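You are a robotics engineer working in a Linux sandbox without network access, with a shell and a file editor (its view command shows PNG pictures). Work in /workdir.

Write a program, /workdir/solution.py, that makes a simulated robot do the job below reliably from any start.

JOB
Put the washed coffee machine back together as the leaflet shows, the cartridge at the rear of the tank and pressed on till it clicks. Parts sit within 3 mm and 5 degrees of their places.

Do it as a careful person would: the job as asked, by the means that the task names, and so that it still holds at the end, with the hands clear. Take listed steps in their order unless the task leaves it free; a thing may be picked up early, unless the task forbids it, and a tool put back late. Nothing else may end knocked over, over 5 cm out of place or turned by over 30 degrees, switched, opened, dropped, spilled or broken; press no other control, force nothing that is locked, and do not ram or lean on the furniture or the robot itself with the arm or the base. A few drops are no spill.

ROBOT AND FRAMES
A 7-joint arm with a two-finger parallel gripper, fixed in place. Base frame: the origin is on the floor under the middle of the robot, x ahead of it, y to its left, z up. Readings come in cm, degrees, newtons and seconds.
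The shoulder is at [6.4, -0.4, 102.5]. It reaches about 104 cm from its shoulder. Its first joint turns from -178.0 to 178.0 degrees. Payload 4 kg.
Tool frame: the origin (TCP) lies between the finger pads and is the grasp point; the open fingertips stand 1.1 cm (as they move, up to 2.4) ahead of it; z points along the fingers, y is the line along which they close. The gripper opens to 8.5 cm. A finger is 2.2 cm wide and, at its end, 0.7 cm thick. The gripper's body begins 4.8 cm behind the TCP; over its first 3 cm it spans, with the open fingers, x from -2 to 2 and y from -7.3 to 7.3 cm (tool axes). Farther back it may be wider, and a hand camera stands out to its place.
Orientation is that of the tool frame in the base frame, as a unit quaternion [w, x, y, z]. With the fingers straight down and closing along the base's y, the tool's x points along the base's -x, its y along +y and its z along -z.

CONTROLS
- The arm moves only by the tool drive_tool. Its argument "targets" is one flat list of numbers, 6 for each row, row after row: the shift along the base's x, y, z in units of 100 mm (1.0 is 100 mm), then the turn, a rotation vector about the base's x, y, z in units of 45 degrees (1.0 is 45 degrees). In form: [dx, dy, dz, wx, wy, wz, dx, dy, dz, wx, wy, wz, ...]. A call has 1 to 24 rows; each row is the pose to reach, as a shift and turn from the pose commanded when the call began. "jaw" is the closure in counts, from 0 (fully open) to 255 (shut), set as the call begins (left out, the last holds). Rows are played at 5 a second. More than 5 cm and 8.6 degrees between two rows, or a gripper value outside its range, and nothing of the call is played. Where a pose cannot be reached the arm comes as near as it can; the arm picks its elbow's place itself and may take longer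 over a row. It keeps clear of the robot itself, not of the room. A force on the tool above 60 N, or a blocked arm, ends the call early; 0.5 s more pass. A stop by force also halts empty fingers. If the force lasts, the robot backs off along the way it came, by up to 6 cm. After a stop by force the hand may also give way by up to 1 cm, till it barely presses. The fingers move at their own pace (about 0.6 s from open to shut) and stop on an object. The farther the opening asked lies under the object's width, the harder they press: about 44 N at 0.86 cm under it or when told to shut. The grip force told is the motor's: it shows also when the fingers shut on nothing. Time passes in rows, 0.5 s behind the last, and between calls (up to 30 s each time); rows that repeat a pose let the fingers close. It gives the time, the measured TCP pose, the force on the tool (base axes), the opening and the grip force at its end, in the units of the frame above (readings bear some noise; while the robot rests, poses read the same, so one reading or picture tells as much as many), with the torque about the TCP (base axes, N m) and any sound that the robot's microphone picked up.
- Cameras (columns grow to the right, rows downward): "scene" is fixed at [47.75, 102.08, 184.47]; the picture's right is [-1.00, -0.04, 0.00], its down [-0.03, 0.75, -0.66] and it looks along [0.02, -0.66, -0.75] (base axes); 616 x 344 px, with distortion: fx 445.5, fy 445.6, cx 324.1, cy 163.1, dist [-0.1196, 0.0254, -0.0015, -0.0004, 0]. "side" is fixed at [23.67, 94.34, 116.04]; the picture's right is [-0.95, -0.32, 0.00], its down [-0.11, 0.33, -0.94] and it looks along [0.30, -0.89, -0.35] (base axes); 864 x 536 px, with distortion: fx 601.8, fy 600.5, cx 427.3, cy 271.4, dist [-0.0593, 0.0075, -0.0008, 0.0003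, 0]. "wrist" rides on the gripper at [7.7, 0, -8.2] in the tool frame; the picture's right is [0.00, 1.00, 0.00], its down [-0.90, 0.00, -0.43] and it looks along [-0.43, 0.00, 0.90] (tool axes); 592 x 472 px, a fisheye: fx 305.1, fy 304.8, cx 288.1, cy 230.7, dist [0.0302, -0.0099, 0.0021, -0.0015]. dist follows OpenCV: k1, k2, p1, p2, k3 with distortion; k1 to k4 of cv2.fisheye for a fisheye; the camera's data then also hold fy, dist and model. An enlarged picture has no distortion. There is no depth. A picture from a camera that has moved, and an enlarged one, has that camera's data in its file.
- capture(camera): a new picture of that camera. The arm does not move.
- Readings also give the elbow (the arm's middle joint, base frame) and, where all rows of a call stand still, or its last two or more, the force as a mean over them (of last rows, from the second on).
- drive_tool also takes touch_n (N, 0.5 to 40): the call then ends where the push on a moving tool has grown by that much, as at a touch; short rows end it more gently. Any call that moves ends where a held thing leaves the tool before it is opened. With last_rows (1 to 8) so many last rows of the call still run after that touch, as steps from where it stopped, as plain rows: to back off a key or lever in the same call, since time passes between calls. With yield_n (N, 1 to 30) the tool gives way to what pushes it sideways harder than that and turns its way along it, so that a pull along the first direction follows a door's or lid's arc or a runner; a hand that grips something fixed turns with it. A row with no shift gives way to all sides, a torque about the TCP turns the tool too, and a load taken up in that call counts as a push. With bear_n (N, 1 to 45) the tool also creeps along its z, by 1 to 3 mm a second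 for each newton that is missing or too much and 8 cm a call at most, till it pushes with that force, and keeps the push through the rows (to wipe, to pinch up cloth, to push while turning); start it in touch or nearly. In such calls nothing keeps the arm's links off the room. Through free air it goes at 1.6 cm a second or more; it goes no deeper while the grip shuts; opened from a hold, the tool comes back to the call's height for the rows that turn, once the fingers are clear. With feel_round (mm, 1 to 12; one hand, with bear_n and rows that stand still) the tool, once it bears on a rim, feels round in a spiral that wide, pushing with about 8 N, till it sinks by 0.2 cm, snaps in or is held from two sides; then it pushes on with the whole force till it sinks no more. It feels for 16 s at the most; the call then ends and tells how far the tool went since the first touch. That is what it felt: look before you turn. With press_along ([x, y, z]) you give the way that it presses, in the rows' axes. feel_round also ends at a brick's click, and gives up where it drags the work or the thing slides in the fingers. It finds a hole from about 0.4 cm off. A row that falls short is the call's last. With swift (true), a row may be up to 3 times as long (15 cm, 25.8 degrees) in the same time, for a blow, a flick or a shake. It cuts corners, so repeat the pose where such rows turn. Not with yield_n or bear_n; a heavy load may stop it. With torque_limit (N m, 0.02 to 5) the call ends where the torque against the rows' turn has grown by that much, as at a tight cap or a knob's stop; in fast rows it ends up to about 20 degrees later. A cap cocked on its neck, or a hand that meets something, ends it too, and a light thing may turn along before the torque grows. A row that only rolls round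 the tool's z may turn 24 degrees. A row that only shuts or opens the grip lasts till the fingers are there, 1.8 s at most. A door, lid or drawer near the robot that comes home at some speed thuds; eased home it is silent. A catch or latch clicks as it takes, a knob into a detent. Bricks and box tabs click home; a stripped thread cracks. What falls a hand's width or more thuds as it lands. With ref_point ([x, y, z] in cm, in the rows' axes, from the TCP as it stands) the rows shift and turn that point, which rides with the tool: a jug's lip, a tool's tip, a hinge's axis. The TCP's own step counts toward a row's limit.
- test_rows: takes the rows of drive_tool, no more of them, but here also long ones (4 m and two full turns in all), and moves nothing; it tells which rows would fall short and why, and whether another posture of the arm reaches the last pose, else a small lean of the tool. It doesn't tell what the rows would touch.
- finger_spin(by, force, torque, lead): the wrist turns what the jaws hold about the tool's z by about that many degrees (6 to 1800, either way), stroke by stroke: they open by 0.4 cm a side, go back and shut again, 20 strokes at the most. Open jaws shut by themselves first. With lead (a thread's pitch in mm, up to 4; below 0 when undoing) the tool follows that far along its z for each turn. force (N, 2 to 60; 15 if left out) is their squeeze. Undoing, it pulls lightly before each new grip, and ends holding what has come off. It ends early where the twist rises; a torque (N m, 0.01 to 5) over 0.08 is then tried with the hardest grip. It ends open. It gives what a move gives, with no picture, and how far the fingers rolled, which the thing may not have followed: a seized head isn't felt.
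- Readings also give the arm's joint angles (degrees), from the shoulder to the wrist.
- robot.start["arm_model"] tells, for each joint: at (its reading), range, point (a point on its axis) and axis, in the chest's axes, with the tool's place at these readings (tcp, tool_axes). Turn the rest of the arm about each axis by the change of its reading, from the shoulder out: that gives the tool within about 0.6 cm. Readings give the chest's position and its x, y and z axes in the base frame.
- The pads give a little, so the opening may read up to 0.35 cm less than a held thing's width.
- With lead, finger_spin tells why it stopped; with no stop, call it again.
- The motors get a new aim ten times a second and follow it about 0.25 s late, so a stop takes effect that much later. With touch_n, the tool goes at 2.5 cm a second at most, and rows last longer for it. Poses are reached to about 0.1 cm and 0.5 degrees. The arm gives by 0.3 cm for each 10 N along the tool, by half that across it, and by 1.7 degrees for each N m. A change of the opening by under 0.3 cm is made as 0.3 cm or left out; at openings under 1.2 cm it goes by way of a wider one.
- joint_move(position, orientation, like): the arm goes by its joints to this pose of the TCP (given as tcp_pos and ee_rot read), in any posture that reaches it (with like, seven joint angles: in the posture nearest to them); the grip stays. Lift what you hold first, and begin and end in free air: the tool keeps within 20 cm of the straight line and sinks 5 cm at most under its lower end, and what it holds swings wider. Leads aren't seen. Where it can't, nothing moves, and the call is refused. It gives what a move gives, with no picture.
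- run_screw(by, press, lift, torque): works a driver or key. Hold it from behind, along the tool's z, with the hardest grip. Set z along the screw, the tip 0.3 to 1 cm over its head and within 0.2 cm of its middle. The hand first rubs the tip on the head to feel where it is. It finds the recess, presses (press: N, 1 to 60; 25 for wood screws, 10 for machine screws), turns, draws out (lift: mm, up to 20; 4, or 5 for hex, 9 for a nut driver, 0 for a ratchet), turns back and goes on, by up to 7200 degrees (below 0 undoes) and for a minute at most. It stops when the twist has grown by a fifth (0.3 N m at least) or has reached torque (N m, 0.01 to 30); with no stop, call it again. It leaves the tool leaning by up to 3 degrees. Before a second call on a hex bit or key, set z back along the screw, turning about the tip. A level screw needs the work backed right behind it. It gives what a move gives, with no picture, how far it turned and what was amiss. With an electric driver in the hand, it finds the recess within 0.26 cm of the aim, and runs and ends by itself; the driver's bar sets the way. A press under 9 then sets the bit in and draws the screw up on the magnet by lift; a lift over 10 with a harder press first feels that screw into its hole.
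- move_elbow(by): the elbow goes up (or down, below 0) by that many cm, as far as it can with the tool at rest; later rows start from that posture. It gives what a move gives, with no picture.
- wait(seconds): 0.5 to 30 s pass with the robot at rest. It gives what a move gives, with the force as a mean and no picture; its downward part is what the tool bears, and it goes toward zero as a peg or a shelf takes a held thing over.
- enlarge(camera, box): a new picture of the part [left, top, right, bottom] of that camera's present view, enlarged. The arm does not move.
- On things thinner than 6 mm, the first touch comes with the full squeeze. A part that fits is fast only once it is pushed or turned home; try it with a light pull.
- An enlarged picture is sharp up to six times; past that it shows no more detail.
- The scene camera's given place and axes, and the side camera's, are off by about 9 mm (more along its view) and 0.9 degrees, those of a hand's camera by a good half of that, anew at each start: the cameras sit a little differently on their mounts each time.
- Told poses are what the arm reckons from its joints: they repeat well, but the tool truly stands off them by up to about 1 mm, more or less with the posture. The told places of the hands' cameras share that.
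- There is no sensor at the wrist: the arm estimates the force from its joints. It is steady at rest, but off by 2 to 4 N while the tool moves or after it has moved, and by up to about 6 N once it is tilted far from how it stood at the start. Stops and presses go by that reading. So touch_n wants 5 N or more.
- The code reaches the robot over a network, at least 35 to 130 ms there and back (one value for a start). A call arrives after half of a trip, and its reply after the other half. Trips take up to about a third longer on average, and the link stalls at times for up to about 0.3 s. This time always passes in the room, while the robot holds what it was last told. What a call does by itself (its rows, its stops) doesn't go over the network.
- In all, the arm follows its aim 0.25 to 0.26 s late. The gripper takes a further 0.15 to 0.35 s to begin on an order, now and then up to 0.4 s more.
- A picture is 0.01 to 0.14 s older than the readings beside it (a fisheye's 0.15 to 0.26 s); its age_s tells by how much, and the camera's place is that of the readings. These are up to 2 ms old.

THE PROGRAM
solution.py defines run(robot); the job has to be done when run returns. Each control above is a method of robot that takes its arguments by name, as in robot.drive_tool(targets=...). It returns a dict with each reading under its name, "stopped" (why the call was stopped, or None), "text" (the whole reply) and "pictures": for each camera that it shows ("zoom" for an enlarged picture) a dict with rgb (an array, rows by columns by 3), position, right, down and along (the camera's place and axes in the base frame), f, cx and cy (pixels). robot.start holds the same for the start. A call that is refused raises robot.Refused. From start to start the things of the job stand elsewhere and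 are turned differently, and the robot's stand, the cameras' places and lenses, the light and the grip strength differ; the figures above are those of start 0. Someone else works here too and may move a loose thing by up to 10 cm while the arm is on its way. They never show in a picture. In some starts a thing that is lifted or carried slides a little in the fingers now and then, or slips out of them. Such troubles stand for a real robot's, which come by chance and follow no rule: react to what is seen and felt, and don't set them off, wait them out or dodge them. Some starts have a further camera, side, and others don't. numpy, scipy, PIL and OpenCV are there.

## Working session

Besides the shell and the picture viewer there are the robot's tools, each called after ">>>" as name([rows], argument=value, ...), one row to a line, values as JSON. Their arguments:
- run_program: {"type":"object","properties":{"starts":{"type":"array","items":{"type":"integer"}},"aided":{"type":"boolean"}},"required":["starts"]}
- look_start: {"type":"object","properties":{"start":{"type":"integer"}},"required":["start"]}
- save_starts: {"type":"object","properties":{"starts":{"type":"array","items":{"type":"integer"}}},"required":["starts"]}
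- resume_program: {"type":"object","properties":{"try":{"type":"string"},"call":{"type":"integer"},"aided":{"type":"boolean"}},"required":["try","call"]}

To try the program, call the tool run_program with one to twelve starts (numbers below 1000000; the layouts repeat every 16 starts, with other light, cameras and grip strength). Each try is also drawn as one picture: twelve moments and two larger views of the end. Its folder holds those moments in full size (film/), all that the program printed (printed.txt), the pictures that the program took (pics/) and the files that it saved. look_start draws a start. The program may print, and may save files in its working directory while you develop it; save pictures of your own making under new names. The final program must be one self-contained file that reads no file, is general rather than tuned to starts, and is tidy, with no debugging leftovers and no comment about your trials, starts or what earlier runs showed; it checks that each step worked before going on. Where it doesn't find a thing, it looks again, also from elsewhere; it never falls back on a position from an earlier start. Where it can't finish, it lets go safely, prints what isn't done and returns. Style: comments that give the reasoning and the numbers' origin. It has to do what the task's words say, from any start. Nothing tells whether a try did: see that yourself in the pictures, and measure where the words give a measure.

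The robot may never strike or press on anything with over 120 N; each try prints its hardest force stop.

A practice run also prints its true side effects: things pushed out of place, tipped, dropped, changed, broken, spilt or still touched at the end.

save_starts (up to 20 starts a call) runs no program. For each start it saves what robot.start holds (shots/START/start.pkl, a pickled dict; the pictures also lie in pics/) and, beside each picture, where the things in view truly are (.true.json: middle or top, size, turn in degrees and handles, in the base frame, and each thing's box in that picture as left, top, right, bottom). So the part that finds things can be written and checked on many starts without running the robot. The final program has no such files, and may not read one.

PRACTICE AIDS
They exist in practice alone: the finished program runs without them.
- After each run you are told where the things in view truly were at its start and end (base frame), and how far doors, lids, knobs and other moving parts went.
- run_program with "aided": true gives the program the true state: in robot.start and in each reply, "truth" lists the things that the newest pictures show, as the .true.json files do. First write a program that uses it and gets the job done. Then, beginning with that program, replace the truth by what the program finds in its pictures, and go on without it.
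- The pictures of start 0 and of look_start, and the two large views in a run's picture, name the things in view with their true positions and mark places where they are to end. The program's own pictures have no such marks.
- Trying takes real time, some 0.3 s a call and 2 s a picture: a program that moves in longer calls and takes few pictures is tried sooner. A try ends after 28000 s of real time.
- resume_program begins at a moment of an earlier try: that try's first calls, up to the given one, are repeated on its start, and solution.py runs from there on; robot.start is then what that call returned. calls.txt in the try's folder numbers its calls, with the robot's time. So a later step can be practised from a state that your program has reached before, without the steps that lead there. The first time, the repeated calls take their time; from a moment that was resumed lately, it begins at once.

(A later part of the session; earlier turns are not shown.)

```bash
cd /workdir; cat src/c_vision.py
```

```text
from b_parts import *


# ----------------------------------------------------------------------------------------
# Pictures.
# ----------------------------------------------------------------------------------------
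def camera_pose(picture):
    return frame(picture['position'], picture['right'], picture['down'], picture['along'])


def lens_pixels(picture, points):
    """Where points, given in the camera's frame, fall in a picture that has lens distortion."""
    matrix = np.array([[picture['f'], 0, picture['cx']], [0, picture['fy'], picture['cy']], [0, 0, 1]])
    project = cv2.fisheye.projectPoints if picture['model'] == 'fisheye' else cv2.projectPoints
    points = np.ascontiguousarray(points, float).reshape(-1, 1, 3)
    return project(points, np.zeros(3), np.zeros(3), matrix, np.array(picture['dist'], float))[0][:, 0]


def sample(image, uv):
    """The image's values at the pixel positions in an array of rows by columns by 2."""
    uv = uv.astype(np.float32)
    return cv2.remap(image, uv[..., 0], uv[..., 1], cv2.INTER_LINEAR, borderMode=cv2.BORDER_REPLICATE)


def tones(rgb):
    """Log brightness, redness and blueness. A change of light or exposure only shifts these."""
    r, g, b = np.moveaxis(np.log(cv2.GaussianBlur(rgb.astype(np.float32), (0, 0), 1.0) + 8), -1, 0)
    return np.stack([(r + g + b) / 3, r - g, b - g], -1)


# How much the bare table varies in those three within a picture.
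TABLE_SPREAD = np.array([0.22, 0.025, 0.035], np.float32)


def table_likeness(tone, table):
    return np.exp(-0.5 * np.sum(((tone - table) / TABLE_SPREAD) ** 2, -1))


def table_tone(tone):
    """The commonest of the light ones among these tones: the floor and most parts are darker."""
    tone = tone[::len(tone) // 600 + 1]
    tone = tone[tone[:, 0] > np.percentile(tone[:, 0], 85) - 0.5]
    like = table_likeness(tone[:, None], tone)
    weights = like[like.sum(1).argmax()]
    return weights @ tone / weights.sum()


def find_table(pictures):
    """The table's frame: the rectangle of its size that covers most of what has its colour.
    That is the commonest light colour round the spot that the scene camera is aimed at."""
    span = np.arange(-170, 171.0)
    x, y = np.meshgrid(span, span)
    ground = np.stack([x, y, np.full_like(x, TABLE_HEIGHT)], -1)
    _, _, sight, eye = camera_pose(pictures['scene'])[:3].T
    aimed_at = np.linalg.norm(ground - eye - sight * (TABLE_HEIGHT - eye[2]) / sight[2], axis=-1) < 35
    evidence = np.zeros(x.shape, np.float32)
    for picture in (pictures['scene'], pictures['wrist']):
        local = apply(inv(camera_pose(picture)), ground)
        uv = lens_pixels(picture, local).reshape(*x.shape, 2)
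        seen = (local[..., 2] > 0.6 * np.linalg.norm(local, axis=-1)) & np.all(
            (uv > 0) & (uv < picture['rgb'].shape[1::-1]), -1)
        if seen[aimed_at].mean() > 0.25:
            tone = sample(tones(picture['rgb']), uv)
            # Things hide parts of the table, so another colour tells less than its own does.
            evidence += seen * (table_likeness(tone, table_tone(tone[seen & aimed_at])) - 0.15)
    best = (-np.inf, None)
    for yaw in range(0, 180, 2):
        turned = cv2.getRotationMatrix2D((170, 170), yaw, 1)
        cover = cv2.blur(cv2.warpAffine(evidence, turned, x.shape), tuple(2 * TABLE_HALF.astype(int) + 1))
        _, score, _, spot = cv2.minMaxLoc(cover)
        if score > best[0]:
            middle = cv2.invertAffineTransform(turned) @ [*spot, 1] - 170
            best = (score, shift(*middle, TABLE_HEIGHT) @ turn(Z, yaw))
    table = best[1]
    return table if table[:2, 1] @ table[:2, 3] > 0 else table @ turn(Z, 180)


class Camera:
    """The wrist camera. `mount` is how it truly sits against its told pose; see `fit`."""

    def __init__(self, robot, tool, table):
        self.robot, self.lens, self.table = robot, robot.start['pictures']['wrist'], table
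        self.on_tool = inv(tool) @ camera_pose(self.lens)
        self.mount = np.eye(4)

    def view(self, tool, opening, middle, radius):
        """An enlarged picture of the ball round `middle`, as far as the camera sees it."""
        local = apply(inv(tool @ self.on_tool), middle)
        size = np.array(self.lens['rgb'].shape[1::-1])
        half = np.clip(self.lens['f'] * np.arctan2(radius, np.linalg.norm(local)), 45, size[1] / 2 - 1)
        centre = np.clip(lens_pixels(self.lens, local)[0], half, size - half)
        box = [int(v) for v in (*(centre - half), *(centre + half))]
        picture = self.robot.enlarge(camera='wrist', box=box)['pictures']['zoom']
        return View(picture, self, tool, opening)


class View:
    """A picture without distortion, with the pose and opening that the hand had."""

    def __init__(self, picture, camera, tool, opening):
        self.rgb, self.camera, self.tool, self.maps = picture['rgb'], camera, tool, {}
        # The camera's told place is off against the TCP's by a millimetre or two that doesn't turn
        # with the hand, so it is reckoned from the TCP.
        self.told, self.f = camera_pose(picture), picture['f']
        self.told[:3, 3] = apply(tool, camera.on_tool[:3, 3])
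        self.centre = np.array([picture['cx'], picture['cy']])
        self.size = np.array(self.rgb.shape[1::-1])
        self.fingers = finger_model(round(opening, 1))
        # Bodies whose edges a search is to pass over.
        self.known = []

    @property
    def pose(self):
        return self.told @ self.camera.mount

    def light(self):
        """Log brightness makes edges in shade and in light alike; the offset holds the grain down."""
        return np.log(self.rgb.astype(np.float32) / 255 + 0.12)

    def tone(self):
        """The picture's tones less those of the table in it."""
        tone = tones(self.rgb)
        uv = np.stack(np.meshgrid(*[np.arange(4, size, 8) for size in self.size]), -1).reshape(-1, 2)
        table = self.camera.table
        spots = apply(inv(table), self.point_at(uv, table[2, 3]))
        uv = uv[np.all(np.abs(spots[:, :2]) < TABLE_HALF, 1)] if np.mean(np.abs(spots[:, :2]) < TABLE_HALF) > 0.6 else uv
        return tone - table_tone(tone[uv[:, 1], uv[:, 0]]).astype(np.float32)

    def point_at(self, uv, height):
        """Where the rays through these pixels reach that height."""
        pose = self.pose
        rays = (uv - self.centre) / self.f @ pose[:3, :2].T + pose[:3, 2]
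        return pose[:3, 3] + rays * (height - pose[2, 3]) / np.minimum(rays[..., 2:], -1e-3)

    def nears(self, body, more=0.0):
        """Whether the ball round a body, made larger by `more`, reaches into the picture."""
        middle = apply(body[1], body[0].middle)
        scale = self.scale(middle)
        off = np.abs(self.pixels(middle) - self.size / 2) - self.size / 2
        return scale < self.f / 3 and off.max() < (body[0].reach + more) * scale

    def pixels(self, points):
        local = apply(inv(self.pose), points)
        return local[..., :2] / np.maximum(local[..., 2:], 1e-3) * self.f + self.centre

    def scale(self, point):
        """Pixels to a centimetre at that point."""
        return self.f / max(apply(inv(self.pose), point)[2], 1e-3)

    def shows(self, points, bodies=()):
        """Which points are in the picture, and behind neither a finger nor a body (model, pose)."""
        uv = self.pixels(points)
        seen = np.all((uv > 3) & (uv < self.size - 4), 1)
        for model, pose in [(self.fingers, self.tool), *bodies]:
            back = inv(pose)
            seen[seen] = ~model.hides(apply(back, self.pose[:3, 3]), apply(back, points[seen]))
        return seen

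    def edges(self, body, others):
        """The body's visible edges, a point every 5 pixels: points and directions in its own frame."""
        model, pose = body
        middle = apply(pose, model.middle)
        contour = model.contour(apply(inv(pose), self.pose[:3, 3]), max(5 / self.scale(middle), model.reach / 60))
        seen = self.shows(apply(pose, contour['points']), [other for other in others if other is not body])
        return {key: value[seen] for key, value in contour.items()}

    def steps_across(self, uv, normals, reach):
        """The six strongest steps in colour along each normal: where (pixels), and how clear (0 to 1)."""
        offsets = np.arange(-reach, reach + 1.0)
        lines = uv[:, None] + offsets[:, None] * normals[:, None]
        beside = normals[:, None, ::-1] * [-1, 1]
        profile = sum(sample(self.light, lines + k * beside) for k in range(-2, 3)) / 5
        slope = np.linalg.norm(gaussian_filter1d(profile, 0.9, axis=1, order=1), axis=2)
        a, b, c = slope[:, :-2], slope[:, 1:-1], slope[:, 2:]
        peaks = np.where((b > a) & (b >= c), b, 0)
        places = offsets[1:-1] + np.clip(0.5 * (a - c) / np.minimum(a - 2 * b + c, -1e-9), -0.5, 0.5)
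        best = np.argsort(-peaks, 1)[:, :6]
        return np.take_along_axis(places, best, 1), np.take_along_axis(peaks, best, 1)


# ----------------------------------------------------------------------------------------
# Fitting a model's edges to pictures.
# ----------------------------------------------------------------------------------------
# The slope of log brightness, per pixel, at which an edge counts half: twice that of the grain.
FAINT_EDGE = 0.03
# A thing that is there has 0.6 to 0.9 of its edges borne out, a wrong guess mostly under 0.45.
GOOD, SURE, SEEN = 0.68, 0.58, 0.45


class Guess:
    """Bodies (model, pose) that move as one, and how far they may be off: `give` holds cm and
    degrees along and about the axes of the frame `about`, and `likely` such steps to other likely poses.
    `fit` corrects the poses, and sets `support` to the share of their edges that the pictures bear out."""

    def __init__(self, bodies, give, about, likely=()):
        self.bodies, self.give, self.about, self.likely = list(bodies), np.array(give, float), about, list(likely)
        self.motion, self.support, self.count = np.eye(4), 0.0, 0

    @property
    def pose(self):
        return self.bodies[0][1]

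    def move(self, motion):
        self.bodies = [(model, motion @ pose) for model, pose in self.bodies]
        self.about, self.motion = motion @ self.about, motion @ self.motion


def fit(views, guesses, others, spread=0.5, calibrate=False):
    """Moves the guesses till their edges lie on those in the pictures; `others` may hide them.
    `spread` is how far from its model edge a picture edge is looked for at first (cm). With
    `calibrate`, which takes views from several sides, the camera's mount and the height that
    all the guesses stand at are corrected too."""
    camera = views[0].camera
    # The mount is said to be off by about 0.5 cm and 0.5 degrees.
    give = np.concatenate([guess.give for guess in guesses] + [calibrate * np.r_[[0.6] * 6, 2.0]])
    weights, total = 1 / np.maximum(give, 1e-4) ** 2, np.zeros(len(give))
    for step, width in enumerate(np.geomspace(spread, 0.04, 4 + int(4 * spread ** 0.5 * (1 + calibrate)))):
        if step % 2 == 0:
            bodies = [body for guess in guesses for body in guess.bodies] + others
            edges = [(view, g, b, view.edges(body, bodies)) for view in views
                     for g, guess in enumerate(guesses) for b, body in enumerate(guess.bodies) if view.nears(body)]
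        rows = []
        for view, g, b, edge in edges:
            if len(edge['points']) > 3:
                own, common, *found = edge_rows(view, guesses[g].bodies[b][1], edge, guesses[g].about, width)
                slopes = np.zeros((len(own), len(give)))
                slopes[:, 6 * g:6 * g + 6], slopes[:, -7:] = own, common
                rows.append((slopes, *found, np.full(len(own), g)))
        if not rows:
            return
        slopes, offsets, strength, widths, owner = (np.concatenate(column) for column in zip(*rows))
        clear = strength ** 2 / (strength ** 2 + FAINT_EDGE ** 2)
        change = np.zeros(len(give))
        for _ in range(4):
            # Each point weighs the steps near it, strong ones more, against having no edge at all.
            nearness = np.exp(-0.5 * ((offsets - (slopes @ change)[:, None]) / widths[:, None]) ** 2)
            belief = clear * (1 + np.minimum(strength / 0.1, 2)) * nearness
            belief /= belief.sum(1, keepdims=True) + 0.15
            # Neighbouring points share their errors, so ten of them count as one.
            weighted = slopes.T / widths ** 2 / 10
            change = np.linalg.solve(weighted * belief.sum(1) @ slopes + np.diag(weights),
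                                     weighted @ np.sum(belief * offsets, 1) - weights * total)
        total += change
        borne_out = np.max(clear * nearness ** 0.5, 1)
        for g, guess in enumerate(guesses):
            guess.move(shift(0, 0, change[-1]) @ guess.about @ twist(change[6 * g:6 * g + 6]) @ inv(guess.about))
            guess.count = np.sum(owner == g)
            # A few points prove little: ten without an edge are counted in.
            guess.support = borne_out[owner == g].sum() / (guess.count + 10)
        if calibrate:
            camera.mount = camera.mount @ twist(change[-7:-1])


def refine(views, guess, others, spread):
    """The best of several fits of a guess. The first keeps to the nearest edges, as a wide search
    may slide onto a neighbouring line; the others have to do clearly better. While the fit is
    poor, more are begun at the likely poses, and to either side along each way that the guess may give."""
    steps = guess.likely + [sign * 1.5 * guess.give * axis for axis in np.eye(6)[guess.give > 0.1] for sign in (-1, 1)]
    best = None
    for count, (step, width) in enumerate([(np.zeros(6), 0.12), (np.zeros(6), spread)] + [(s, 0.25) for s in steps]):
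        if count > 1 and best.support > GOOD:
            break
        trial = copy.copy(guess)
        trial.move(guess.about @ twist(step) @ inv(guess.about))
        fit(views, [trial], others, width)
        if best is None or trial.support > best.support + 0.03:
            best = trial
    return best


def edge_rows(view, pose, edge, about, width):
    """For each edge point: how it moves across its edge with its body's pose, and with the mount
    and the height; the steps found across it (cm), their strengths, and the width they count in."""
    points = apply(pose, edge['points'])
    uv = view.pixels(points)
    tangent = unit(view.pixels(points + 0.01 * edge['tangent'] @ pose[:3, :3].T) - uv)
    normals = tangent[:, ::-1] * [-1, 1]
    local = apply(inv(view.pose), points)
    scale = view.f / local[:, 2]
    offsets, strength = view.steps_across(uv, normals, min(int(3 * width * scale.mean()) + 4, 120))
    across = np.column_stack([normals, -np.sum(normals * local[:, :2], 1) / local[:, 2]])
    turned = across @ (inv(about) @ view.pose)[:3, :3].T
    own = np.hstack([turned, np.radians(np.cross(apply(inv(about), points), turned))])
    common = np.column_stack([-across, -np.radians(np.cross(local, across)), across @ view.pose[2, :3]])
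    return own, common, offsets / scale[:, None], strength, np.maximum(width, 1 / scale)


# ----------------------------------------------------------------------------------------
# Searching pictures for a part.
# ----------------------------------------------------------------------------------------
# The parts' colours as ranges of the three tones less the table's, from pictures in varied light.
COLOURS = {
    'dark': [(-9, -0.6), (-0.09, 0.02), (-0.02, 0.2)],
    'brown': [(-9, -0.5), (0.08, 0.55), (-0.4, 0.02)],
    'gold': [(-9, 9), (0.05, 0.7), (-9, -0.45)],
    'red': [(-1.5, 9), (0.22, 9), (-0.15, 0.15)],
    'blue': [(-1.5, 9), (-9, -0.16), (0.2, 9)],
    'teal': [(-1.1, -0.3), (-0.25, -0.06), (0.03, 0.2)],
    'glass': [(-0.7, -0.1), (-0.14, -0.03), (0.0, 0.08)],
    'steel': [(-0.9, 9), (-0.06, 0.005), (0.025, 0.13)],
    'white': [(-0.7, 9), (-0.035, 0.005), (0.025, 0.08)],
    'paper': [(-1.5, 9), (-0.06, 0.03), (0.025, 0.13)],
}
DIRECTIONS = 8
# A search covers tiles of this many cells to either side; a cell is a 22nd of the part's reach.
TILE = 20


def colour_match(tone, colour):
    """1 inside the colour's ranges, falling to 0 a little outside them."""
    low, high = np.array(COLOURS[colour], np.float32).T
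    outside = np.maximum(low - tone, tone - high) / np.array([0.25, 0.03, 0.02], np.float32)
    return np.clip(1 - outside.max(-1), 0, 1)


def colour_support(views, body, others):
    """The share of the body's visible surface that has its colour in the pictures. Glass has it only
    with the table behind it."""
    model, pose = body
    points, face = model.surface(300)
    points, matches = apply(pose, points), [np.zeros(3)]
    for view in filter(lambda view: view.nears(body), views):
        seen = model.facing(apply(inv(pose), view.pose[:3, 3]))[face]
        seen[seen] = view.shows(points[seen], [body, *others])
        clear = seen & (model.colours[face] == 'glass')
        seen[clear] = view.shows(view.point_at(view.pixels(points[clear]), view.camera.table[2, 3]), others)
        tone = sample(view.tone, view.pixels(points)[None])[0]
        matches += [colour_match(tone[seen & (model.colours[face] == colour)], colour)
                    for colour in set(model.colours)]
    return float(np.concatenate(matches).mean())


def edge_directions(run):
    """The numbers of the maps for edges that run along these steps in a picture."""
    return np.round(np.arctan2(run[..., 0], -run[..., 1]) / np.pi * DIRECTIONS).astype(int) % DIRECTIONS


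def known_edges(view, size):
    """For each direction, where in the picture, shrunk to that size, the known bodies have an edge."""
    known = np.zeros((DIRECTIONS, *size[::-1]), bool)
    for body in filter(view.nears, view.known):
        edge = view.edges(body, view.known)
        uv, ahead = (view.pixels(apply(body[1], edge['points'] + step * edge['tangent'])) for step in (0, 0.01))
        column, row = (uv * size / view.size).astype(int).T
        known[edge_directions(ahead - uv), row, column] = True
    return maximum_filter(known, (3, 5, 5), mode=('wrap', 'constant', 'constant'))


def feature_maps(view, level):
    """The picture, shrunk by 2 ** (level / 2), as maps of how well each spot suits an edge of
    each direction, each colour, and the lack of each colour (0 to 100)."""
    if level not in view.maps:
        size = tuple(np.round(view.size / 2 ** (level / 2)).astype(int))
        light = cv2.resize(view.light, size, interpolation=cv2.INTER_AREA)
        gx, gy = (cv2.Sobel(light, cv2.CV_32F, *order) / 8 for order in ((1, 0), (0, 1)))
        power = np.sum(gx ** 2 + gy ** 2, -1)
        maps = []
        for angle in np.arange(DIRECTIONS) * np.pi / DIRECTIONS:
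            share = np.sum((gx * np.cos(angle) + gy * np.sin(angle)) ** 2, -1) / (power + 1e-9)
            edge = cv2.dilate(share ** 3 * power / (power + (1.5 * FAINT_EDGE) ** 2), np.ones((3, 3)))
            # Where there are edges all round, as in print, one more means little.
            maps.append(edge - 0.5 * cv2.blur(edge, (15, 15)))
        maps = list(np.where(known_edges(view, size), np.minimum(maps, 0.15), maps))
        tone = cv2.resize(view.tone, size, interpolation=cv2.INTER_AREA)
        colours = [colour_match(tone, colour) for colour in COLOURS]
        maps = (100 * np.clip(maps + colours + [1 - colour for colour in colours], 0, 1)).astype(np.uint8)
        view.maps[level] = np.pad(maps, ((0, 0), (2 * TILE + 1,) * 2, (2 * TILE + 1,) * 2), constant_values=20)
    return view.maps[level]


@functools.lru_cache(maxsize=None)
def template(model, direction):
    """A model as seen from a direction: 64 edge points, their directions, and 48 points for
    colour with their maps' numbers, the last 16 of them just outside the outline."""
    eye = model.middle + 6 * model.reach * unit(direction)
    contour = model.contour(eye, model.reach / 25)
    points, face = model.surface(400)
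    seen = model.facing(eye)[face] & ~model.hides(eye, points)
    beside = contour['points'] + contour['out'] * model.reach / 8
    free = ~model.hides(eye, beside + model.reach * unit(beside - eye) * 2)

    def evenly(among, count):
        return np.flatnonzero(among)[np.linspace(0, np.sum(among) - 1, count).astype(int)]

    edge, inside, outside = evenly(np.ones(len(free)), 64), evenly(seen, 32), evenly(free, 16)
    maps = [DIRECTIONS + list(COLOURS).index(model.colours[f]) for f in np.r_[face[inside], contour['face'][outside]]]
    return (contour['points'][edge], contour['tangent'][edge], np.concatenate([points[inside], beside[outside]]),
            np.array(maps) + len(COLOURS) * (np.arange(48) >= 32))


def tile_scores(view, model, poses, cell, tile):
    """Slides the pictures of a model at these poses, which share their middle, by up to `tile` steps
    of about a cell each way. Returns the scores by pose, row and column, and the step in pixels."""
    middle = apply(poses[0], model.middle)
    level = max(0, round(2 * np.log2(cell * view.scale(middle))))
    maps, zoom = feature_maps(view, level), 2 ** (level / 2)
    sights = np.einsum('nji,j->ni', poses[:, :3, :3], unit(view.pose[:3, 3] - middle))
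    points, tangents, spots, spot_maps = (np.array(column) for column in zip(
        *[template(model, tuple(sight)) for sight in np.round(3 * sights)]))

    def pixels(local):
        return view.pixels(local @ poses[:, :3, :3].transpose(0, 2, 1) + poses[:, None, :3, 3])

    edge_maps = edge_directions(pixels(points + 0.01 * tangents) - pixels(points))
    windows = np.lib.stride_tricks.sliding_window_view(maps, (2 * tile + 1,) * 2, axis=(1, 2))
    corner = np.round((pixels(np.concatenate([points, spots], 1)) + 0.5) / zoom + 2 * TILE - tile + 0.5).astype(int)
    corner = np.clip(corner, 0, np.array(windows.shape[2:0:-1]) - 1)
    return windows[np.hstack([edge_maps, spot_maps]), corner[..., 1], corner[..., 0]].sum(1, dtype=np.uint16), zoom


def match_tile(view, model, poses, cell):
    """The best score and pose of a model that is slid over a level tile."""
    middle = apply(poses[0], model.middle)
    scores, zoom = tile_scores(view, model, poses, cell, TILE)
    best, row, column = np.unravel_index(scores.argmax(), scores.shape)
    found = view.point_at(view.pixels(middle) + zoom * (np.array([column, row]) - TILE), middle[2])
    return int(scores.max()), shift(found - middle) @ poses[best]


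def search(views, part, rests, around, radius, table):
    """Rough poses of a part resting on the table within the radius, the best first."""
    model = part.model
    cell = max(model.reach / 22, 0.17)
    pitch = 1.8 * TILE * cell
    span = np.arange(-np.ceil(radius / pitch - 0.5), np.ceil(radius / pitch - 0.5) + 1) * pitch
    found = []
    for rest in rests:
        # Turning an upright part by a turn that leaves it the same shows nothing new.
        turns = part.turns if abs(rest[2, 2]) > 0.99 else 1
        turned = np.array([turn(Z, yaw) @ rest for yaw in (np.arange(0, 360 / turns, 7.5) if turns else [0])])
        for x, y in itertools.product(span, span):
            spot = apply(inv(table), around)[:2] + (x, y)
            if np.hypot(x, y) < radius + pitch / 2 and np.all(np.abs(spot) < TABLE_HALF + pitch / 4):
                poses = shift(apply(table, (*spot, 0))) @ turned
                middle = apply(poses[0], model.middle)
                found += [match_tile(view, model, poses, cell) for view in views
                          if view.nears((model, poses[0]), pitch / 2 - model.reach)
                          and view.scale(middle) * cell > 0.7]
    return [pose for _, pose in sorted(found, key=lambda match: -match[0])]


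@functools.lru_cache(maxsize=None)
def all_turns(part):
    """A part, with its middle on the origin, turned every way in steps of about 15 degrees."""
    slants = np.degrees(np.arccos(np.linspace(1, -1, 190)))
    return np.array([turn(Z, 137.5 * k) @ turn(Y, slant) @ turn(Z, spin) @ shift(-part.model.middle)
                     for k, slant in enumerate(slants) for spin in (np.arange(0, 360 / part.turns, 15) if part.turns else [0])])


def search_anyhow(views, part, around, radius, others, height):
    """Rough poses of a part that lies on or in other things, within the radius; the best first.
    Neither its height nor its tilt is known, so space is searched cube by cube in all views together."""
    model, turned, found = part.model, all_turns(part), []
    cell, points = model.reach / 14, model.surface(40)[0]
    cube = cell * (np.indices((15, 15, 15)).reshape(3, -1).T - 7)
    count = int(np.ceil(radius / (15 * cell) - 0.5))

    def gaps(spots):
        return np.min([body.distance(apply(inv(place), spots)) for body, place in others], 0)

    for centre in around + 15 * cell * (np.indices((2 * count + 1,) * 3).reshape(3, -1).T - count):
        seeing = [view for view in views if view.nears((model, shift(centre - model.middle)), -model.reach / 2)]
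        if len(seeing) < 2 or gaps(centre[None])[0] > 2 * model.reach:
            continue
        spots = centre + cube
        spots = spots[(spots[:, 2] > height + 0.3) & (np.abs(gaps(spots) - model.reach / 2) < model.reach / 2 + 1)]
        for poses in np.array_split(shift(centre) @ turned, len(turned) // 190) if len(spots) else []:
            total = 0
            for view in seeing:
                scores, zoom = tile_scores(view, model, poses, cell, 12)
                column, row = np.clip(np.round((view.pixels(spots) - view.pixels(centre)) / zoom).astype(int) + 12, 0, 24).T
                total = total + scores[:, row, column] / np.float32(len(seeing))
            found += [(total[k].max(), shift(spots[total[k].argmax()] - centre) @ poses[k])
                      for k in np.argsort(-total.max(1))[:12]]
    for _, pose in sorted(found, key=lambda match: -match[0]):
        surface = apply(pose, points)
        if surface[:, 2].min() > height - 3 * cell and abs(gaps(surface).min()) < 3 * cell:
            yield pose
```

View /workdir/tmp/a.png

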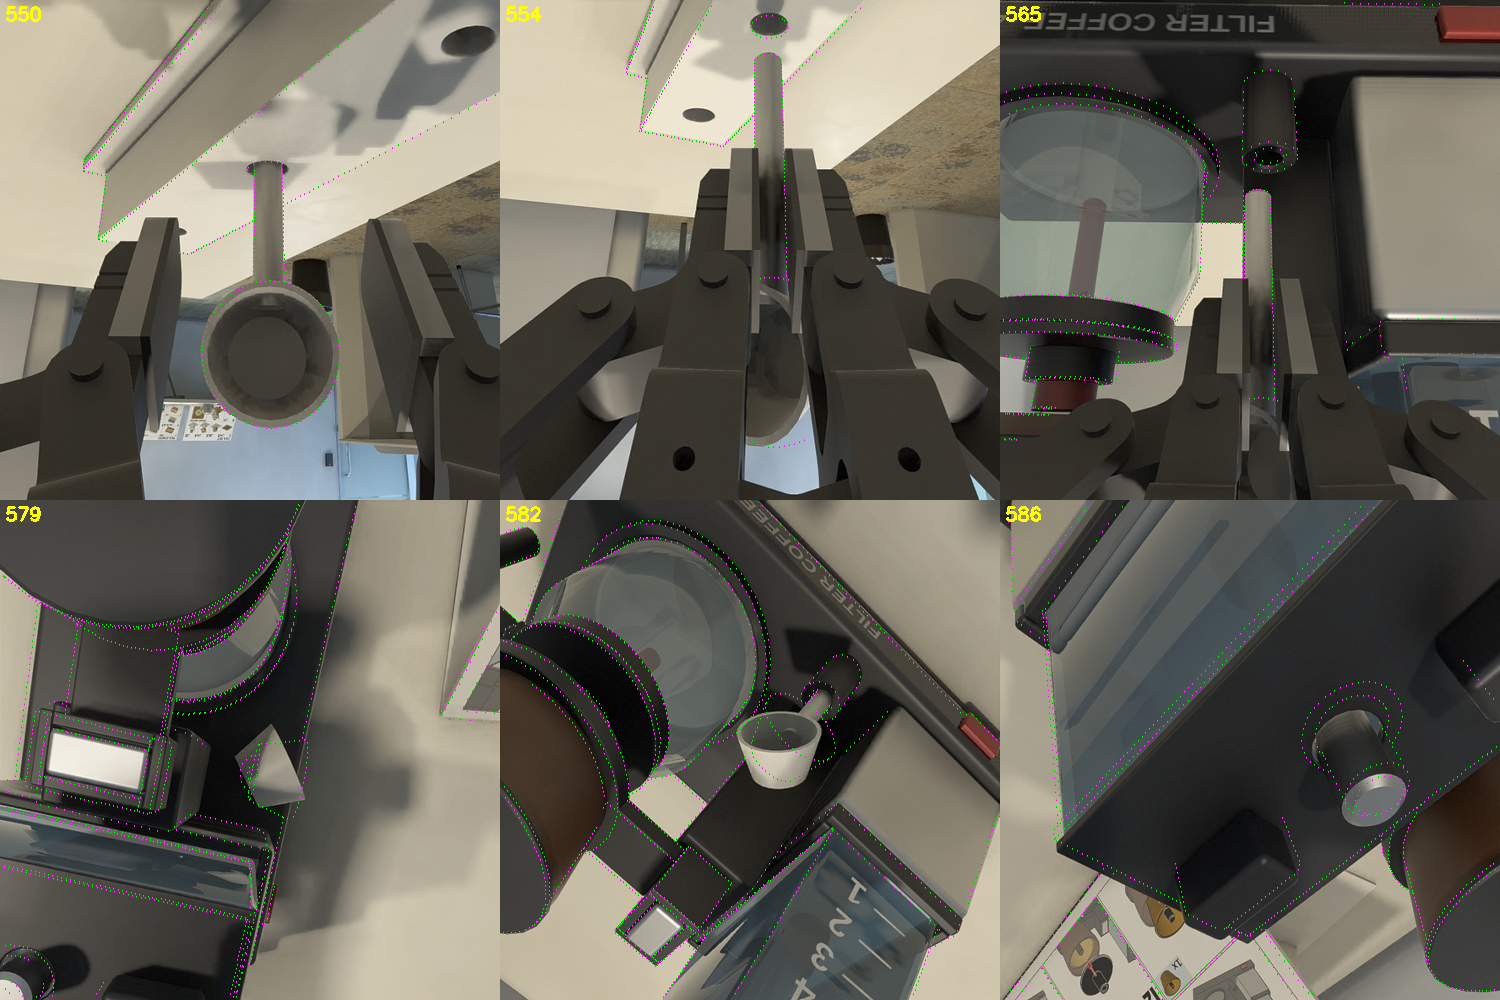

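```bash
cd /workdir; cat src/f_plan.py; cat src/e_scene.py
```

```text
from e_scene import *


# ----------------------------------------------------------------------------------------
# Choosing grips. A part has to be held in a way that suits both where it lies and where it is
# to go. Where there is none, it is set down on the way and taken again.
# ----------------------------------------------------------------------------------------
# The open fingers stand this far off each side of a part: three times the camera's usual error.
# Where room is short, as in the machine, less has to do.
GAP, TIGHT_GAP = 0.5, 0.3
# The hand comes in along its fingers from this far, where the camera sees past their tips.
APPROACH = 6.0
# How far the fingertips pass a site, how far it is off the pads' middle line, and the cost of that.
BITES = [(2.0, 0, 0), (1.3, 0, 0.1), (0.8, 0, 0.3), (0.5, 0, 0.7),
         (0.8, 0.5, 0.7), (0.8, -0.5, 0.7), (0.45, 0.6, 1.3), (0.45, -0.6, 1.3), (0.35, 0.8, 2.0), (0.35, -0.8, 2.0)]
# Setting a part down and taking it again costs as much as a poor grip.
REGRIP = 3.0
# Where the wrist camera sits and the way that it looks, in the tool's frame.
EYE, SIGHT = np.array([7.7, 0, -8.2]), np.array([-0.43, 0, 0.9])


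def opened(width, gap=GAP):
    return min(round(width + 2 * gap, 1), FULL_OPENING)


def hands(openings):
    """The hand's balls for each of these openings."""
    return np.array([hand_balls(round(float(opening), 1)) for opening in openings])


@functools.lru_cache(maxsize=None)
def grips(name):
    """All the ways to hold a part: tool poses in its frame, their widths and their costs."""
    part, found = PARTS[name], []
    for site in part.sites:
        z = unit(np.cross(site.across, np.cross(-Z if abs(site.across[2]) < 0.9 else X, site.across)))
        poses, costs = zip(*[(frame(site.point, np.cross(y, z), y, z) @ turn(Y, lean)
                              @ shift(side, 0, bite - fingertip(site.width)), site.cost + cost)
                             for y in (site.across, -site.across) for lean in range(0, 360, 10)
                             for bite, side, cost in BITES])
        poses, costs = np.array(poses), np.array(costs)
        # Nothing but the pads may touch the part, neither on the way in nor while they shut.
        for opening, back in [(site.width + 0.4, 0)] + [(opened(site.width), back) for back in (0, 1.5, 3, APPROACH)]:
            balls = placed(poses @ shift(0, 0, -back), hand_balls(round(opening, 1)))
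            free = gaps_to(part.model, np.eye(4), balls, 0.3).min(-1) > (0.25 if back else 0.1)
            poses, costs = poses[free], costs[free]
        found.append((poses, np.full(len(poses), site.width), costs))
    return [np.concatenate(column) for column in zip(*found)]


class Station:
    """A place for a part, in its `base` or on the table; it comes in straight down by `depth`.
    `cost` holds what each grip (a column) costs there in each way that the hand may stand (a
    row). At first that is `extra` and the strain on the arm; `check` adds the nearness of other things.
    With `tilts`, a choice of poses at that place, the part is left there to fall over."""

    def __init__(self, planner, pose, base=None, depth=0.0, extra=0.0, tilts=None):
        self.planner, self.pose, self.base, self.depth, self.tilts = planner, pose, base, depth, tilts
        self.approach, self.gap = (APPROACH / 2, TIGHT_GAP) if base == 'machine' else (APPROACH, planner.gap)
        if base == 'block' and planner.name == 'scoop':
            # Its bowl, 2.4 cm wider than its handle, has to slide down between the fingers.
            self.gap += 1.2
        falls = np.arange(0, planner.part.fall + 0.1, 0.5) if base else [0]
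        likenesses = planner.part.likenesses()
        if planner.name == 'pipe' and not base:
            # Its ends are alike, so where it lies either may become its top.
            likenesses = [*likenesses, *(shift(2 * planner.part.model.middle) @ turn(X, 180) @ likenesses)]
        self.ways = [(shift(0, 0, fall) @ pose @ tilt @ likeness, roll, fall) for tilt in tilts or [np.eye(4)]
                     for likeness in likenesses for roll in planner.rolls for fall in falls]
        self.seated = np.array([fall == 0 for _, _, fall in self.ways])
        tools = np.array([self.tool(way, slice(None)) for way in range(len(self.ways))])
        _, _, up = np.moveaxis(tools[..., 2, :3], -1, 0)
        tips = tools[..., 2, 3] + up * fingertip(planner.widths) - 1.1 * np.abs(tools[..., 2, 0])
        likely = (up < 0.1) & (tips > planner.scene.height + 0.1)
        tools, arm = tools[likely], planner.arm
        self.cost = np.full(likely.shape, np.inf, np.float32)
        # An upright hand sees and feels best, and a camera that looks up can't line a part up with its holder.
        blind = np.maximum(angle_between(tools[:, :3, :3] @ SIGHT, -Z) - 65, 0) * bool(base)
        self.cost[likely] = (np.max([arm.strain(poses) for poses in (tools, *self.ends(tools))], 0) + (blind / 15) ** 2
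                             + (angle_between(tools[:, :3, 2], -Z) / 60) ** 2 + shunning(tools, planner.scene.failed))
        self.cost += np.array([[(roll / 6) ** 2 + 0.7 * fall + extra] for _, roll, fall in self.ways])
        self.checked = ~np.isfinite(self.cost).any(0)

    def tool(self, way, grip):
        pose, roll, _ = self.ways[way]
        return pose @ self.planner.grips[grip] @ shift(0, 0, 1.5) @ turn(X, roll) @ shift(0, 0, -1.5)

    def ends(self, tools):
        """Where the hand is, clear of the station, without the part and with it."""
        return tools @ shift(0, 0, -self.approach), shift(0, 0, self.depth + 1.2) @ tools

    def check(self, chosen):
        planner = self.planner
        ways, columns = np.nonzero(np.isfinite(self.cost[:, chosen]))
        columns = chosen[columns]
        tools = np.array([self.tool(way, grip) for way, grip in zip(ways, columns)])
        shut, wide = hands(planner.widths[columns]), hands(opened(w, self.gap) for w in planner.widths[columns])
        back, above = self.ends(tools)
        gaps = np.full(len(tools), 1.5)
        for poses, balls in ((tools, wide), (tools, shut), (tools @ shift(0, 0, -2), wide), (back, wide),
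                             (shift(0, 0, self.depth / 2) @ tools, shut), (above, shut)):
            free = gaps > 0.2
            # The table is flat and its height is known well, so the hand may go nearer to it.
            gaps[free] = np.minimum(gaps[free], planner.scene.clearance(
                arm_balls(planner.arm, poses[free], balls[free]), [planner.name], 1.5, table_spare=0.6))
        # A part that slides the last of the way must not land on the hand.
        falling = ~self.seated[ways]
        if falling.any():
            after = np.array([inv(pose) @ shift(0, 0, fall) for pose, _, fall in self.ways])[ways[falling]] @ tools[falling]
            room = np.min([gaps_to(planner.part.model, np.eye(4), placed(after @ shift(0, 0, -out), wide[falling]), 1).min(-1)
                           for out in (0, 1.5, 3)], 0)
            gaps[falling] *= room > 0.15
        self.cost[ways, columns] += np.where(gaps > 0.2, 2 * (1 - gaps / 1.5) ** 2, np.inf)
        if self.base and len(ways):
            # The camera should see the part as it waits over its holder; its line of sight is a row of balls.
            middle = apply(self.pose, planner.part.model.middle) + (self.depth + 1.2) * Z
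            sight = np.linspace(placed(above, np.array([[*EYE, 0.3]]))[:, 0], [*middle, 0.3], 30, axis=1)
            self.cost[ways, columns] += 2.5 * (planner.scene.clearance(sight, [planner.name], 0.5) < 0)
        self.checked[chosen] = True


class Planner:
    """Finds the cheapest way to get a part to its seat, from where it lies or, with `held` (the
    tool's pose in its frame, and the width), from the hand."""

    def __init__(self, arm, scene, name, held=None):
        self.arm, self.scene, self.name, self.part, self.held = arm, scene, name, PARTS[name], held
        self.grips, self.widths, self.costs = grips(name)
        self.block = scene.poses.get('block')
        if held:
            self.grips, self.widths, self.costs = (
                np.concatenate([[own], rest]) for own, rest in zip((*held, 0), grips(name)))

    def next_step(self, seat, to_seat=True):
        """The station that the hand goes to next, the part's pose and the tool's there, and the
        grip's width. Without `to_seat` the part is set down on the way in any case."""
        for self.total, self.path in self.plans(seat, to_seat):
            if self.path:
                station, grip = self.path[0]
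                way = np.where(station.seated | bool(self.held), station.cost[:, grip], np.inf).argmin()
                if not station.base:
                    station.pose = station.ways[way][0]
                return station, station.ways[way][0], station.tool(way, grip), self.widths[grip], self.grips[grip]
        raise NoGrip(f'no grip gets the {self.name} to its place')

    def plans(self, seat, to_seat):
        """The best plan by ever more daring means; its steps are None where there is none."""
        # Rolling the hand about its x gains reach, but the part has to tip as it is taken or let go.
        for self.gap, self.rolls in ((GAP, [0]), (TIGHT_GAP, [0, -2, 2]), (GAP, [0, -4, 4, -8, 8, -14, 14])):
            start = None if self.held else self.present()
            goal = Station(self, seat, 'machine', self.part.depth)
            best = self.cheapest(start, goal, []) if to_seat else (np.inf, None)
            if best[0] > 2.5 * REGRIP:
                best = min(best, self.cheapest(start, goal, self.stopovers(), to_seat), key=lambda plan: plan[0])
            yield best
        # A part that has fallen over may be beyond that. It is then set down on an edge, as nearly
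        # the right way up as the hand can bring it, and falls the rest of the way.
        part, self.rolls = self.part, [0]
        down = -part.rests[0][2, :3] @ part.likenesses()[:, :3, :3]
        fallen = 180 if self.held else angle_between(down @ start.pose[:3, :3].T, -Z).min()
        for spot, _, _ in sorted(self.free_spots(), key=lambda place: -place[1])[:1]:
            for tilt in np.arange(15, fallen - 10, 15):
                tilts = [part.grounded(turn(Z, yaw) @ part.rests[0] @ turn(radial(side), tilt))
                         for yaw in range(0, 360, 45) for side in (range(0, 360, 45) if part.turns else [90])]
                yield self.cheapest(start, Station(self, shift(spot), tilts=tilts), [])

    def present(self):
        base = self.scene.bases.get(self.name)
        return Station(self, self.scene.poses[self.name], base, {'machine': self.part.depth, 'block': BLOCK_DEPTH}.get(base, 0))

    def free_spots(self):
        """The four best free places on the table in easy reach, each with the room that there is round
        it and what it is worse by than the first."""
        scene, part = self.scene, self.part
        x, y = np.meshgrid(np.arange(-46, 47, 2.0), np.arange(-28, 15, 2.0))
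        spots = apply(scene.table, np.column_stack([x.ravel(), y.ravel(), np.ones(x.size)]))
        radius = np.linalg.norm(spots[:, :2] - self.arm.shoulder[:2], axis=1)
        room = np.full(len(spots), 14.0)
        for model, pose in scene.bodies(without=[self.name]):
            room = np.minimum(room, gaps_to(model, pose, np.column_stack([spots, 0 * radius]), 14))
        # The longer a part is carried, the likelier it is to slip on the way.
        here = scene.poses.get(self.name, self.arm.pose)
        carried = sum(np.linalg.norm(spots[:, :2] - pose[:2, 3], axis=1) for pose in (here, scene.poses['machine']))
        # If it slips near the table's front edge, it may roll over that.
        inland = np.minimum(y.ravel() + TABLE_HALF[1], 18)
        merit = np.where(room > np.linalg.norm(part.model.half[:2]) + 2.5,
                         np.minimum(room, 10) + inland / 2 - np.abs(radius - 50) / 3 - carried / 6, -np.inf)
        found, most = [], merit.max()
        while len(found) < 4 and np.isfinite(merit.max()):
            best = merit.argmax()
            found.append((spots[best] - Z, room[best], (most - merit[best]) / 4))
            merit[np.linalg.norm(spots - spots[best], axis=1) < 12] = -np.inf
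        return found

    def stopovers(self):
        """The part's steady rests on the free spots, and the hole in the block that suits it."""
        scene, part, stations = self.scene, self.part, []
        for (spot, room, worse), rest in itertools.product(self.free_spots(), part.rests[:part.steady]):
            turns = part.turns if abs(rest[2, 2]) > 0.99 else 1
            if room > np.abs(apply(rest, part.model.points)[:, :2]).max() + 2.5:
                stations += [Station(self, shift(spot) @ turn(Z, yaw) @ rest, extra=worse)
                             for yaw in (np.arange(0, 360 / turns, 45) if turns else [0])]
        if self.name in BLOCK_HOLES and 'block' in scene.poses:
            stations += [Station(self, scene.poses['block'] @ BLOCK_HOLES[self.name] @ turn(Z, yaw), 'block', BLOCK_DEPTH)
                         for yaw in (range(0, 360, 30) if part.turns else [0])]
        return stations

    def cheapest(self, start, goal, stopovers, to_seat=True):
        """The cost and the (station, grip) steps of the best plan with up to two stopovers. Plans
        are made on what is known, and what they rely on is then checked, till one holds."""
        stations = [goal, *stopovers] + [start] * (not self.held)
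        first = np.where(np.arange(len(self.grips)) == 0, 0, np.inf)

        def rows(station):
            # Unchecked grips are expected to cost a little more, or all would be checked in turn.
            return np.array([station.cost.min(0), station.cost[station.seated].min(0)]) + 0.7 * ~station.checked

        put, take = table = np.stack([rows(station) for station in stations], 1)
        between = slice(1, 1 + len(stopovers))
        while True:
            # onward[n][s, g]: the cost from bringing the part to station s in grip g, with n stopovers left.
            onward = []
            left = np.r_[0, np.full(len(stopovers), np.inf)]
            for _ in range(3):
                onward.append(put[:len(left)] + self.costs + left[:, None])
                left[1:] = REGRIP + (take[between] + onward[-1].min(0)).min(1)
            if not to_seat:
                onward[-1][0] = np.inf
            path, through = [], []
            here, taking = start, (first if self.held else take[-1])
            total = np.min(taking + onward[-1].min(0))
            if not np.isfinite(total):
                return np.inf, None
            for ahead in onward[::-1]:
                costs = taking + ahead
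                index, grip = np.unravel_index(costs.argmin(), costs.shape)
                for station in filter(None, (here, stations[index])):
                    path.append((station, grip))
                    through.append(costs[index])
                here, taking = stations[index], take[index]
                if here is goal:
                    break
            if all(station.checked[grip] for station, grip in path):
                return total, path
            for (station, grip), costs in zip(path, through):
                if not station.checked[grip]:
                    order = np.argsort(costs)
                    station.check(order[~station.checked[order] & np.isfinite(costs[order])][:16])
                    table[:, stations.index(station)] = rows(station)
from d_arm import *


# ----------------------------------------------------------------------------------------
# Where things are, and ways between them.
# ----------------------------------------------------------------------------------------
def placed(poses, balls):
    """Balls given in a frame, for each of that frame's poses."""
    centres = balls[..., :3] @ np.swapaxes(poses[..., :3, :3], -1, -2) + poses[..., None, :3, 3]
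    return np.concatenate([centres, np.broadcast_to(balls[..., 3:], (*centres.shape[:-1], 1))], -1)


def gaps_to(model, pose, balls, most):
    """How far each ball is from a thing; no more is told than `most`."""
    gaps = np.full(balls.shape[:-1], float(most))
    local = apply(inv(pose), balls[..., :3])
    outside = np.abs(local - model.middle) - model.half
    near = np.maximum(np.maximum(outside[..., 0], outside[..., 1]), outside[..., 2]) - balls[..., 3] < most
    gaps[near] = np.minimum(model.distance(local[near]) - balls[..., 3][near], most)
    return gaps


class Scene:
    """The table and the poses of the things on it. A part in the hand is not among them.
    `bases` tells for parts in the machine or the block which of the two they are in.
    `perched` names parts that lie anyhow on other things, and `failed` holds tool poses at which
    something went wrong."""

    def __init__(self, table):
        self.table, self.poses, self.bases, self.perched, self.failed = table, {}, {}, set(), []

    @property
    def height(self):
        return self.table[2, 3]

    def group(self, name):
        """A thing and the parts that are in it."""
        return [name] + [part for part, base in self.bases.items() if base == name]

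    def bodies(self, names=None, without=()):
        return [(PARTS[name].model, self.poses[name]) for name in (self.poses if names is None else names)
                if name not in without]

    def move(self, name, motion):
        for part in self.group(name):
            self.poses[part] = motion @ self.poses[part]

    def remove(self, name):
        self.bases.pop(name, None)
        self.perched.discard(name)
        return self.poses.pop(name, None)

    def too_low(self, balls, least):
        """How much each set of balls lacks to be over the height `least`, and over all things within
        10 cm: so far each may have been moved since it was seen. The leaflet stands out of the way."""
        safe = np.full(balls.shape[:-1], least)
        for model, pose in self.bodies(without=['leaflet']):
            top = apply(pose, model.points)[:, 2].max() + 1
            if top > least:
                level = balls[..., :3] * [1, 1, 0] + apply(pose, model.middle) * Z
                outside = np.maximum(np.abs(apply(inv(pose), level) - model.middle) - model.half, 0)
                safe = np.where(np.linalg.norm(outside, axis=-1) < 10 + balls[..., 3], np.maximum(safe, top), safe)
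        return np.max(safe - balls @ [0, 0, 1, -1], -1, initial=0)

    def clearance(self, balls, without=(), most=3.0, table_spare=0.0):
        """The least gap of each set of balls to the table, the room and the things. Walls and a
        counter stand just past the table's ends and back."""
        if not balls.size:
            return np.zeros(balls.shape[:-2])
        x, y, z = np.moveaxis(apply(inv(self.table), balls[..., :3]), -1, 0)
        room = np.minimum(TABLE_HALF[0] - np.abs(x), TABLE_HALF[1] - y) - balls[..., 3]
        gaps = np.minimum(room, (z - balls[..., 3]) * (1 + table_spare))
        flat = balls.reshape(-1, 4)
        low, high = (flat[:, :3] - flat[:, 3:]).min(0), (flat[:, :3] + flat[:, 3:]).max(0)
        for model, pose in self.bodies(without=without):
            middle = apply(pose, model.middle)
            if np.linalg.norm(middle - np.clip(middle, low, high)) < model.reach + most:
                gaps = np.minimum(gaps, gaps_to(model, pose, balls, most))
        return np.minimum(gaps.min(-1), most)


def shunning(poses, failed):
    """An added cost for tool poses within 2 cm and 15 degrees of ones that led to trouble."""
    return sum(2.0 * ((np.linalg.norm(poses[:, :3, 3] - pose[:3, 3], axis=1) < 2)
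                      & (np.sum(poses[:, :3, :3] * pose[:3, :3], (1, 2)) > 1 + 2 * np.cos(np.radians(15))))
               for pose in failed)


def arm_balls(arm, poses, balls):
    """The hand's balls at each pose, and the forearm's, which may pass low over the machine."""
    wrist = arm.wrist(poses)[..., None, :]
    forearm = arm.shoulder + wrist + np.array([[0.2], [0.4], [0.6]]) * (elbow_up(wrist)[0] - wrist)
    forearm = np.concatenate([forearm, np.full((*forearm.shape[:-1], 1), 5.0)], -1)
    return np.concatenate([placed(poses, balls), forearm], -2)


def swing_angles(arm, scene, first, last, kind):
    """Rows of joint angles from first to last, or None if the arm can't go that way. Joints that
    turn evenly take the hand round an 'arc'. 'straight' keeps the TCP on the chord of that;
    'round' is for a hand that swings out too far near an end of the table, and does it over the middle."""
    between = (first + last) / 2
    if kind == 'round':
        between[0] = heading(scene.table[:3, 3] - arm.shoulder)
    angles = np.concatenate([np.linspace(first, between, 21), np.linspace(between, last, 21)[1:]])
    if kind == 'straight':
        poses = arm.forward(angles)
        poses[:, :3, 3] = np.linspace(*poses[[0, -1], :3, 3], len(poses))
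        for row in range(1, len(poses) - 1):
            angles[row] = arm.angles_for(poses[row], angles[row - 1, 4])
        span = np.linalg.norm(arm.wrist(poses), axis=1)
        if (np.abs(np.diff(angles, axis=0)).max() > 15 or np.any(np.abs(angles[:, 4:]) > (130, 116, 170))
                or span.max() > FARTHEST + 0.4 or span.min() < NEAREST):
            return None
    return angles


def route(arm, scene, goal, hands, least, may_rise=True, carrying=False, in_stages=False):
    """A way up, joint angles that swing over, and a way down to a pose. `hands` are the hand's
    balls as its fingers move, which they do before it goes down. It is the lowest route that keeps
    2.5 cm from everything, or as near to that as its ends allow, and that over a distance is
    nowhere too low. `in_stages` it may be only the first stretch of a lower route, with no way
    down. None if no route is free."""
    ends, held = np.array([arm.pose, goal]), [hands[0], hands[0], np.concatenate(hands), hands[-1]]
    lowest = [np.min(placed(pose, balls) @ [0, 0, 1, -1]) for pose, balls in zip(ends, held[1:])]
    lowest[0] = lowest[0] if may_rise else np.inf
    near = np.linalg.norm((goal - arm.pose)[:2, 3]) < 6 and np.linalg.norm(rotvec(goal @ inv(arm.pose))) < 30
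    heights = [0] * bool(near) + list(np.arange(least + 1.5, scene.height + 52, 3))
    kinds = [('straight', False, 0)] * bool(carrying) + [
        (kind, plumb, worse + 0.2 * bool(carrying)) for kind, plumb, worse in (('arc', False, 0), ('arc', True, 0.3), ('round', False, 0.5))]
    best, stage = (-np.inf, None, 0), None
    for (kind, plumb, worse), height in itertools.product(kinds, heights):
        if best[0] > -0.15 - worse:
            break
        up, down = (arm.rise(pose, height - low if height - low > 0.7 else 0, plumb) for pose, low in zip(ends, lowest))
        angles = swing_angles(arm, scene, arm.angles if len(up) == 1 else arm.angles_for(up[-1], arm.angles[4]),
                              arm.angles_for(down[-1], arm.posture(goal)[3]), kind)
        if angles is None:
            continue
        over = arm.forward(angles)
        legs = [np.concatenate([leg[:1], paced(leg, 2.0)]) if len(leg) > 1 else leg for leg in (up, over, down[-1:], down[::-1])]
        around = [arm_balls(arm, leg, balls) for leg, balls in zip(legs, held)]
        gaps = np.concatenate([scene.clearance(leg) for leg in around])
        gone = np.linalg.norm(np.concatenate(legs)[:, None, :3, 3] - ends[:, :3, 3], axis=-1)
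        spare = gaps - np.minimum(2.5, np.min(gaps[[0, -1]] + 0.1 * gone, 1))
        if not near:
            spare[len(legs[0]):-len(legs[3])] -= 0.1 * np.concatenate([scene.too_low(leg, least) for leg in around[1:3]])
        if gaps.min() > min(0.3, gaps[0], gaps[-1]) - 0.1 and spare.min() - worse > best[0] + 0.02:
            best = (spare.min() - worse, (up, angles, down[::-1]), height)
        last_free = np.argmax(spare < -0.1) - 1 - len(legs[0])
        if in_stages and kind == 'straight' and not stage and 0 < last_free < len(legs[1]):
            end = legs[1][last_free]
            if np.linalg.norm((end - up[-1])[:2, 3]) > 6 and np.isfinite(arm.strain(end)):
                stage = ((up, angles[:1 + np.linalg.norm(over - end, axis=(1, 2)).argmin()], None), height)
    return stage[0] if stage and stage[1] < best[2] - 4 else best[1]


@functools.lru_cache(maxsize=None)
def sight_frames():
    """Frames whose z looks down at the origin, up to 50 degrees off the vertical, rolled all round."""
    return np.array([turn(radial(side), slant) @ turn(Z, roll) @ FINGERS_DOWN
                     for slant in range(0, 51, 10) for side in range(0, 360 if slant else 1, 30)
                     for roll in range(0, 360, 20)])


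def viewpoints(arm, scene, camera, target, distance, balls):
    """Tool poses that put the target 14 degrees above the middle of the wrist picture, clear of
    the fingers, with their costs and their lines of sight."""
    sights = sight_frames()
    poses = shift(target) @ sights @ shift(0, 0, -distance) @ turn(X, -14) @ inv(camera.on_tool)
    cost = arm.strain(poses) + np.abs(arm.posture(poses)[:, 5]) / 200 + shunning(poses, scene.failed)
    fit_for_it = np.isfinite(cost)
    poses, cost, sights = poses[fit_for_it], cost[fit_for_it], sights[fit_for_it]
    clear = scene.clearance(arm_balls(arm, poses, balls), most=4) >= 4
    return poses[clear], cost[clear], sights[clear, :3, 2]
```

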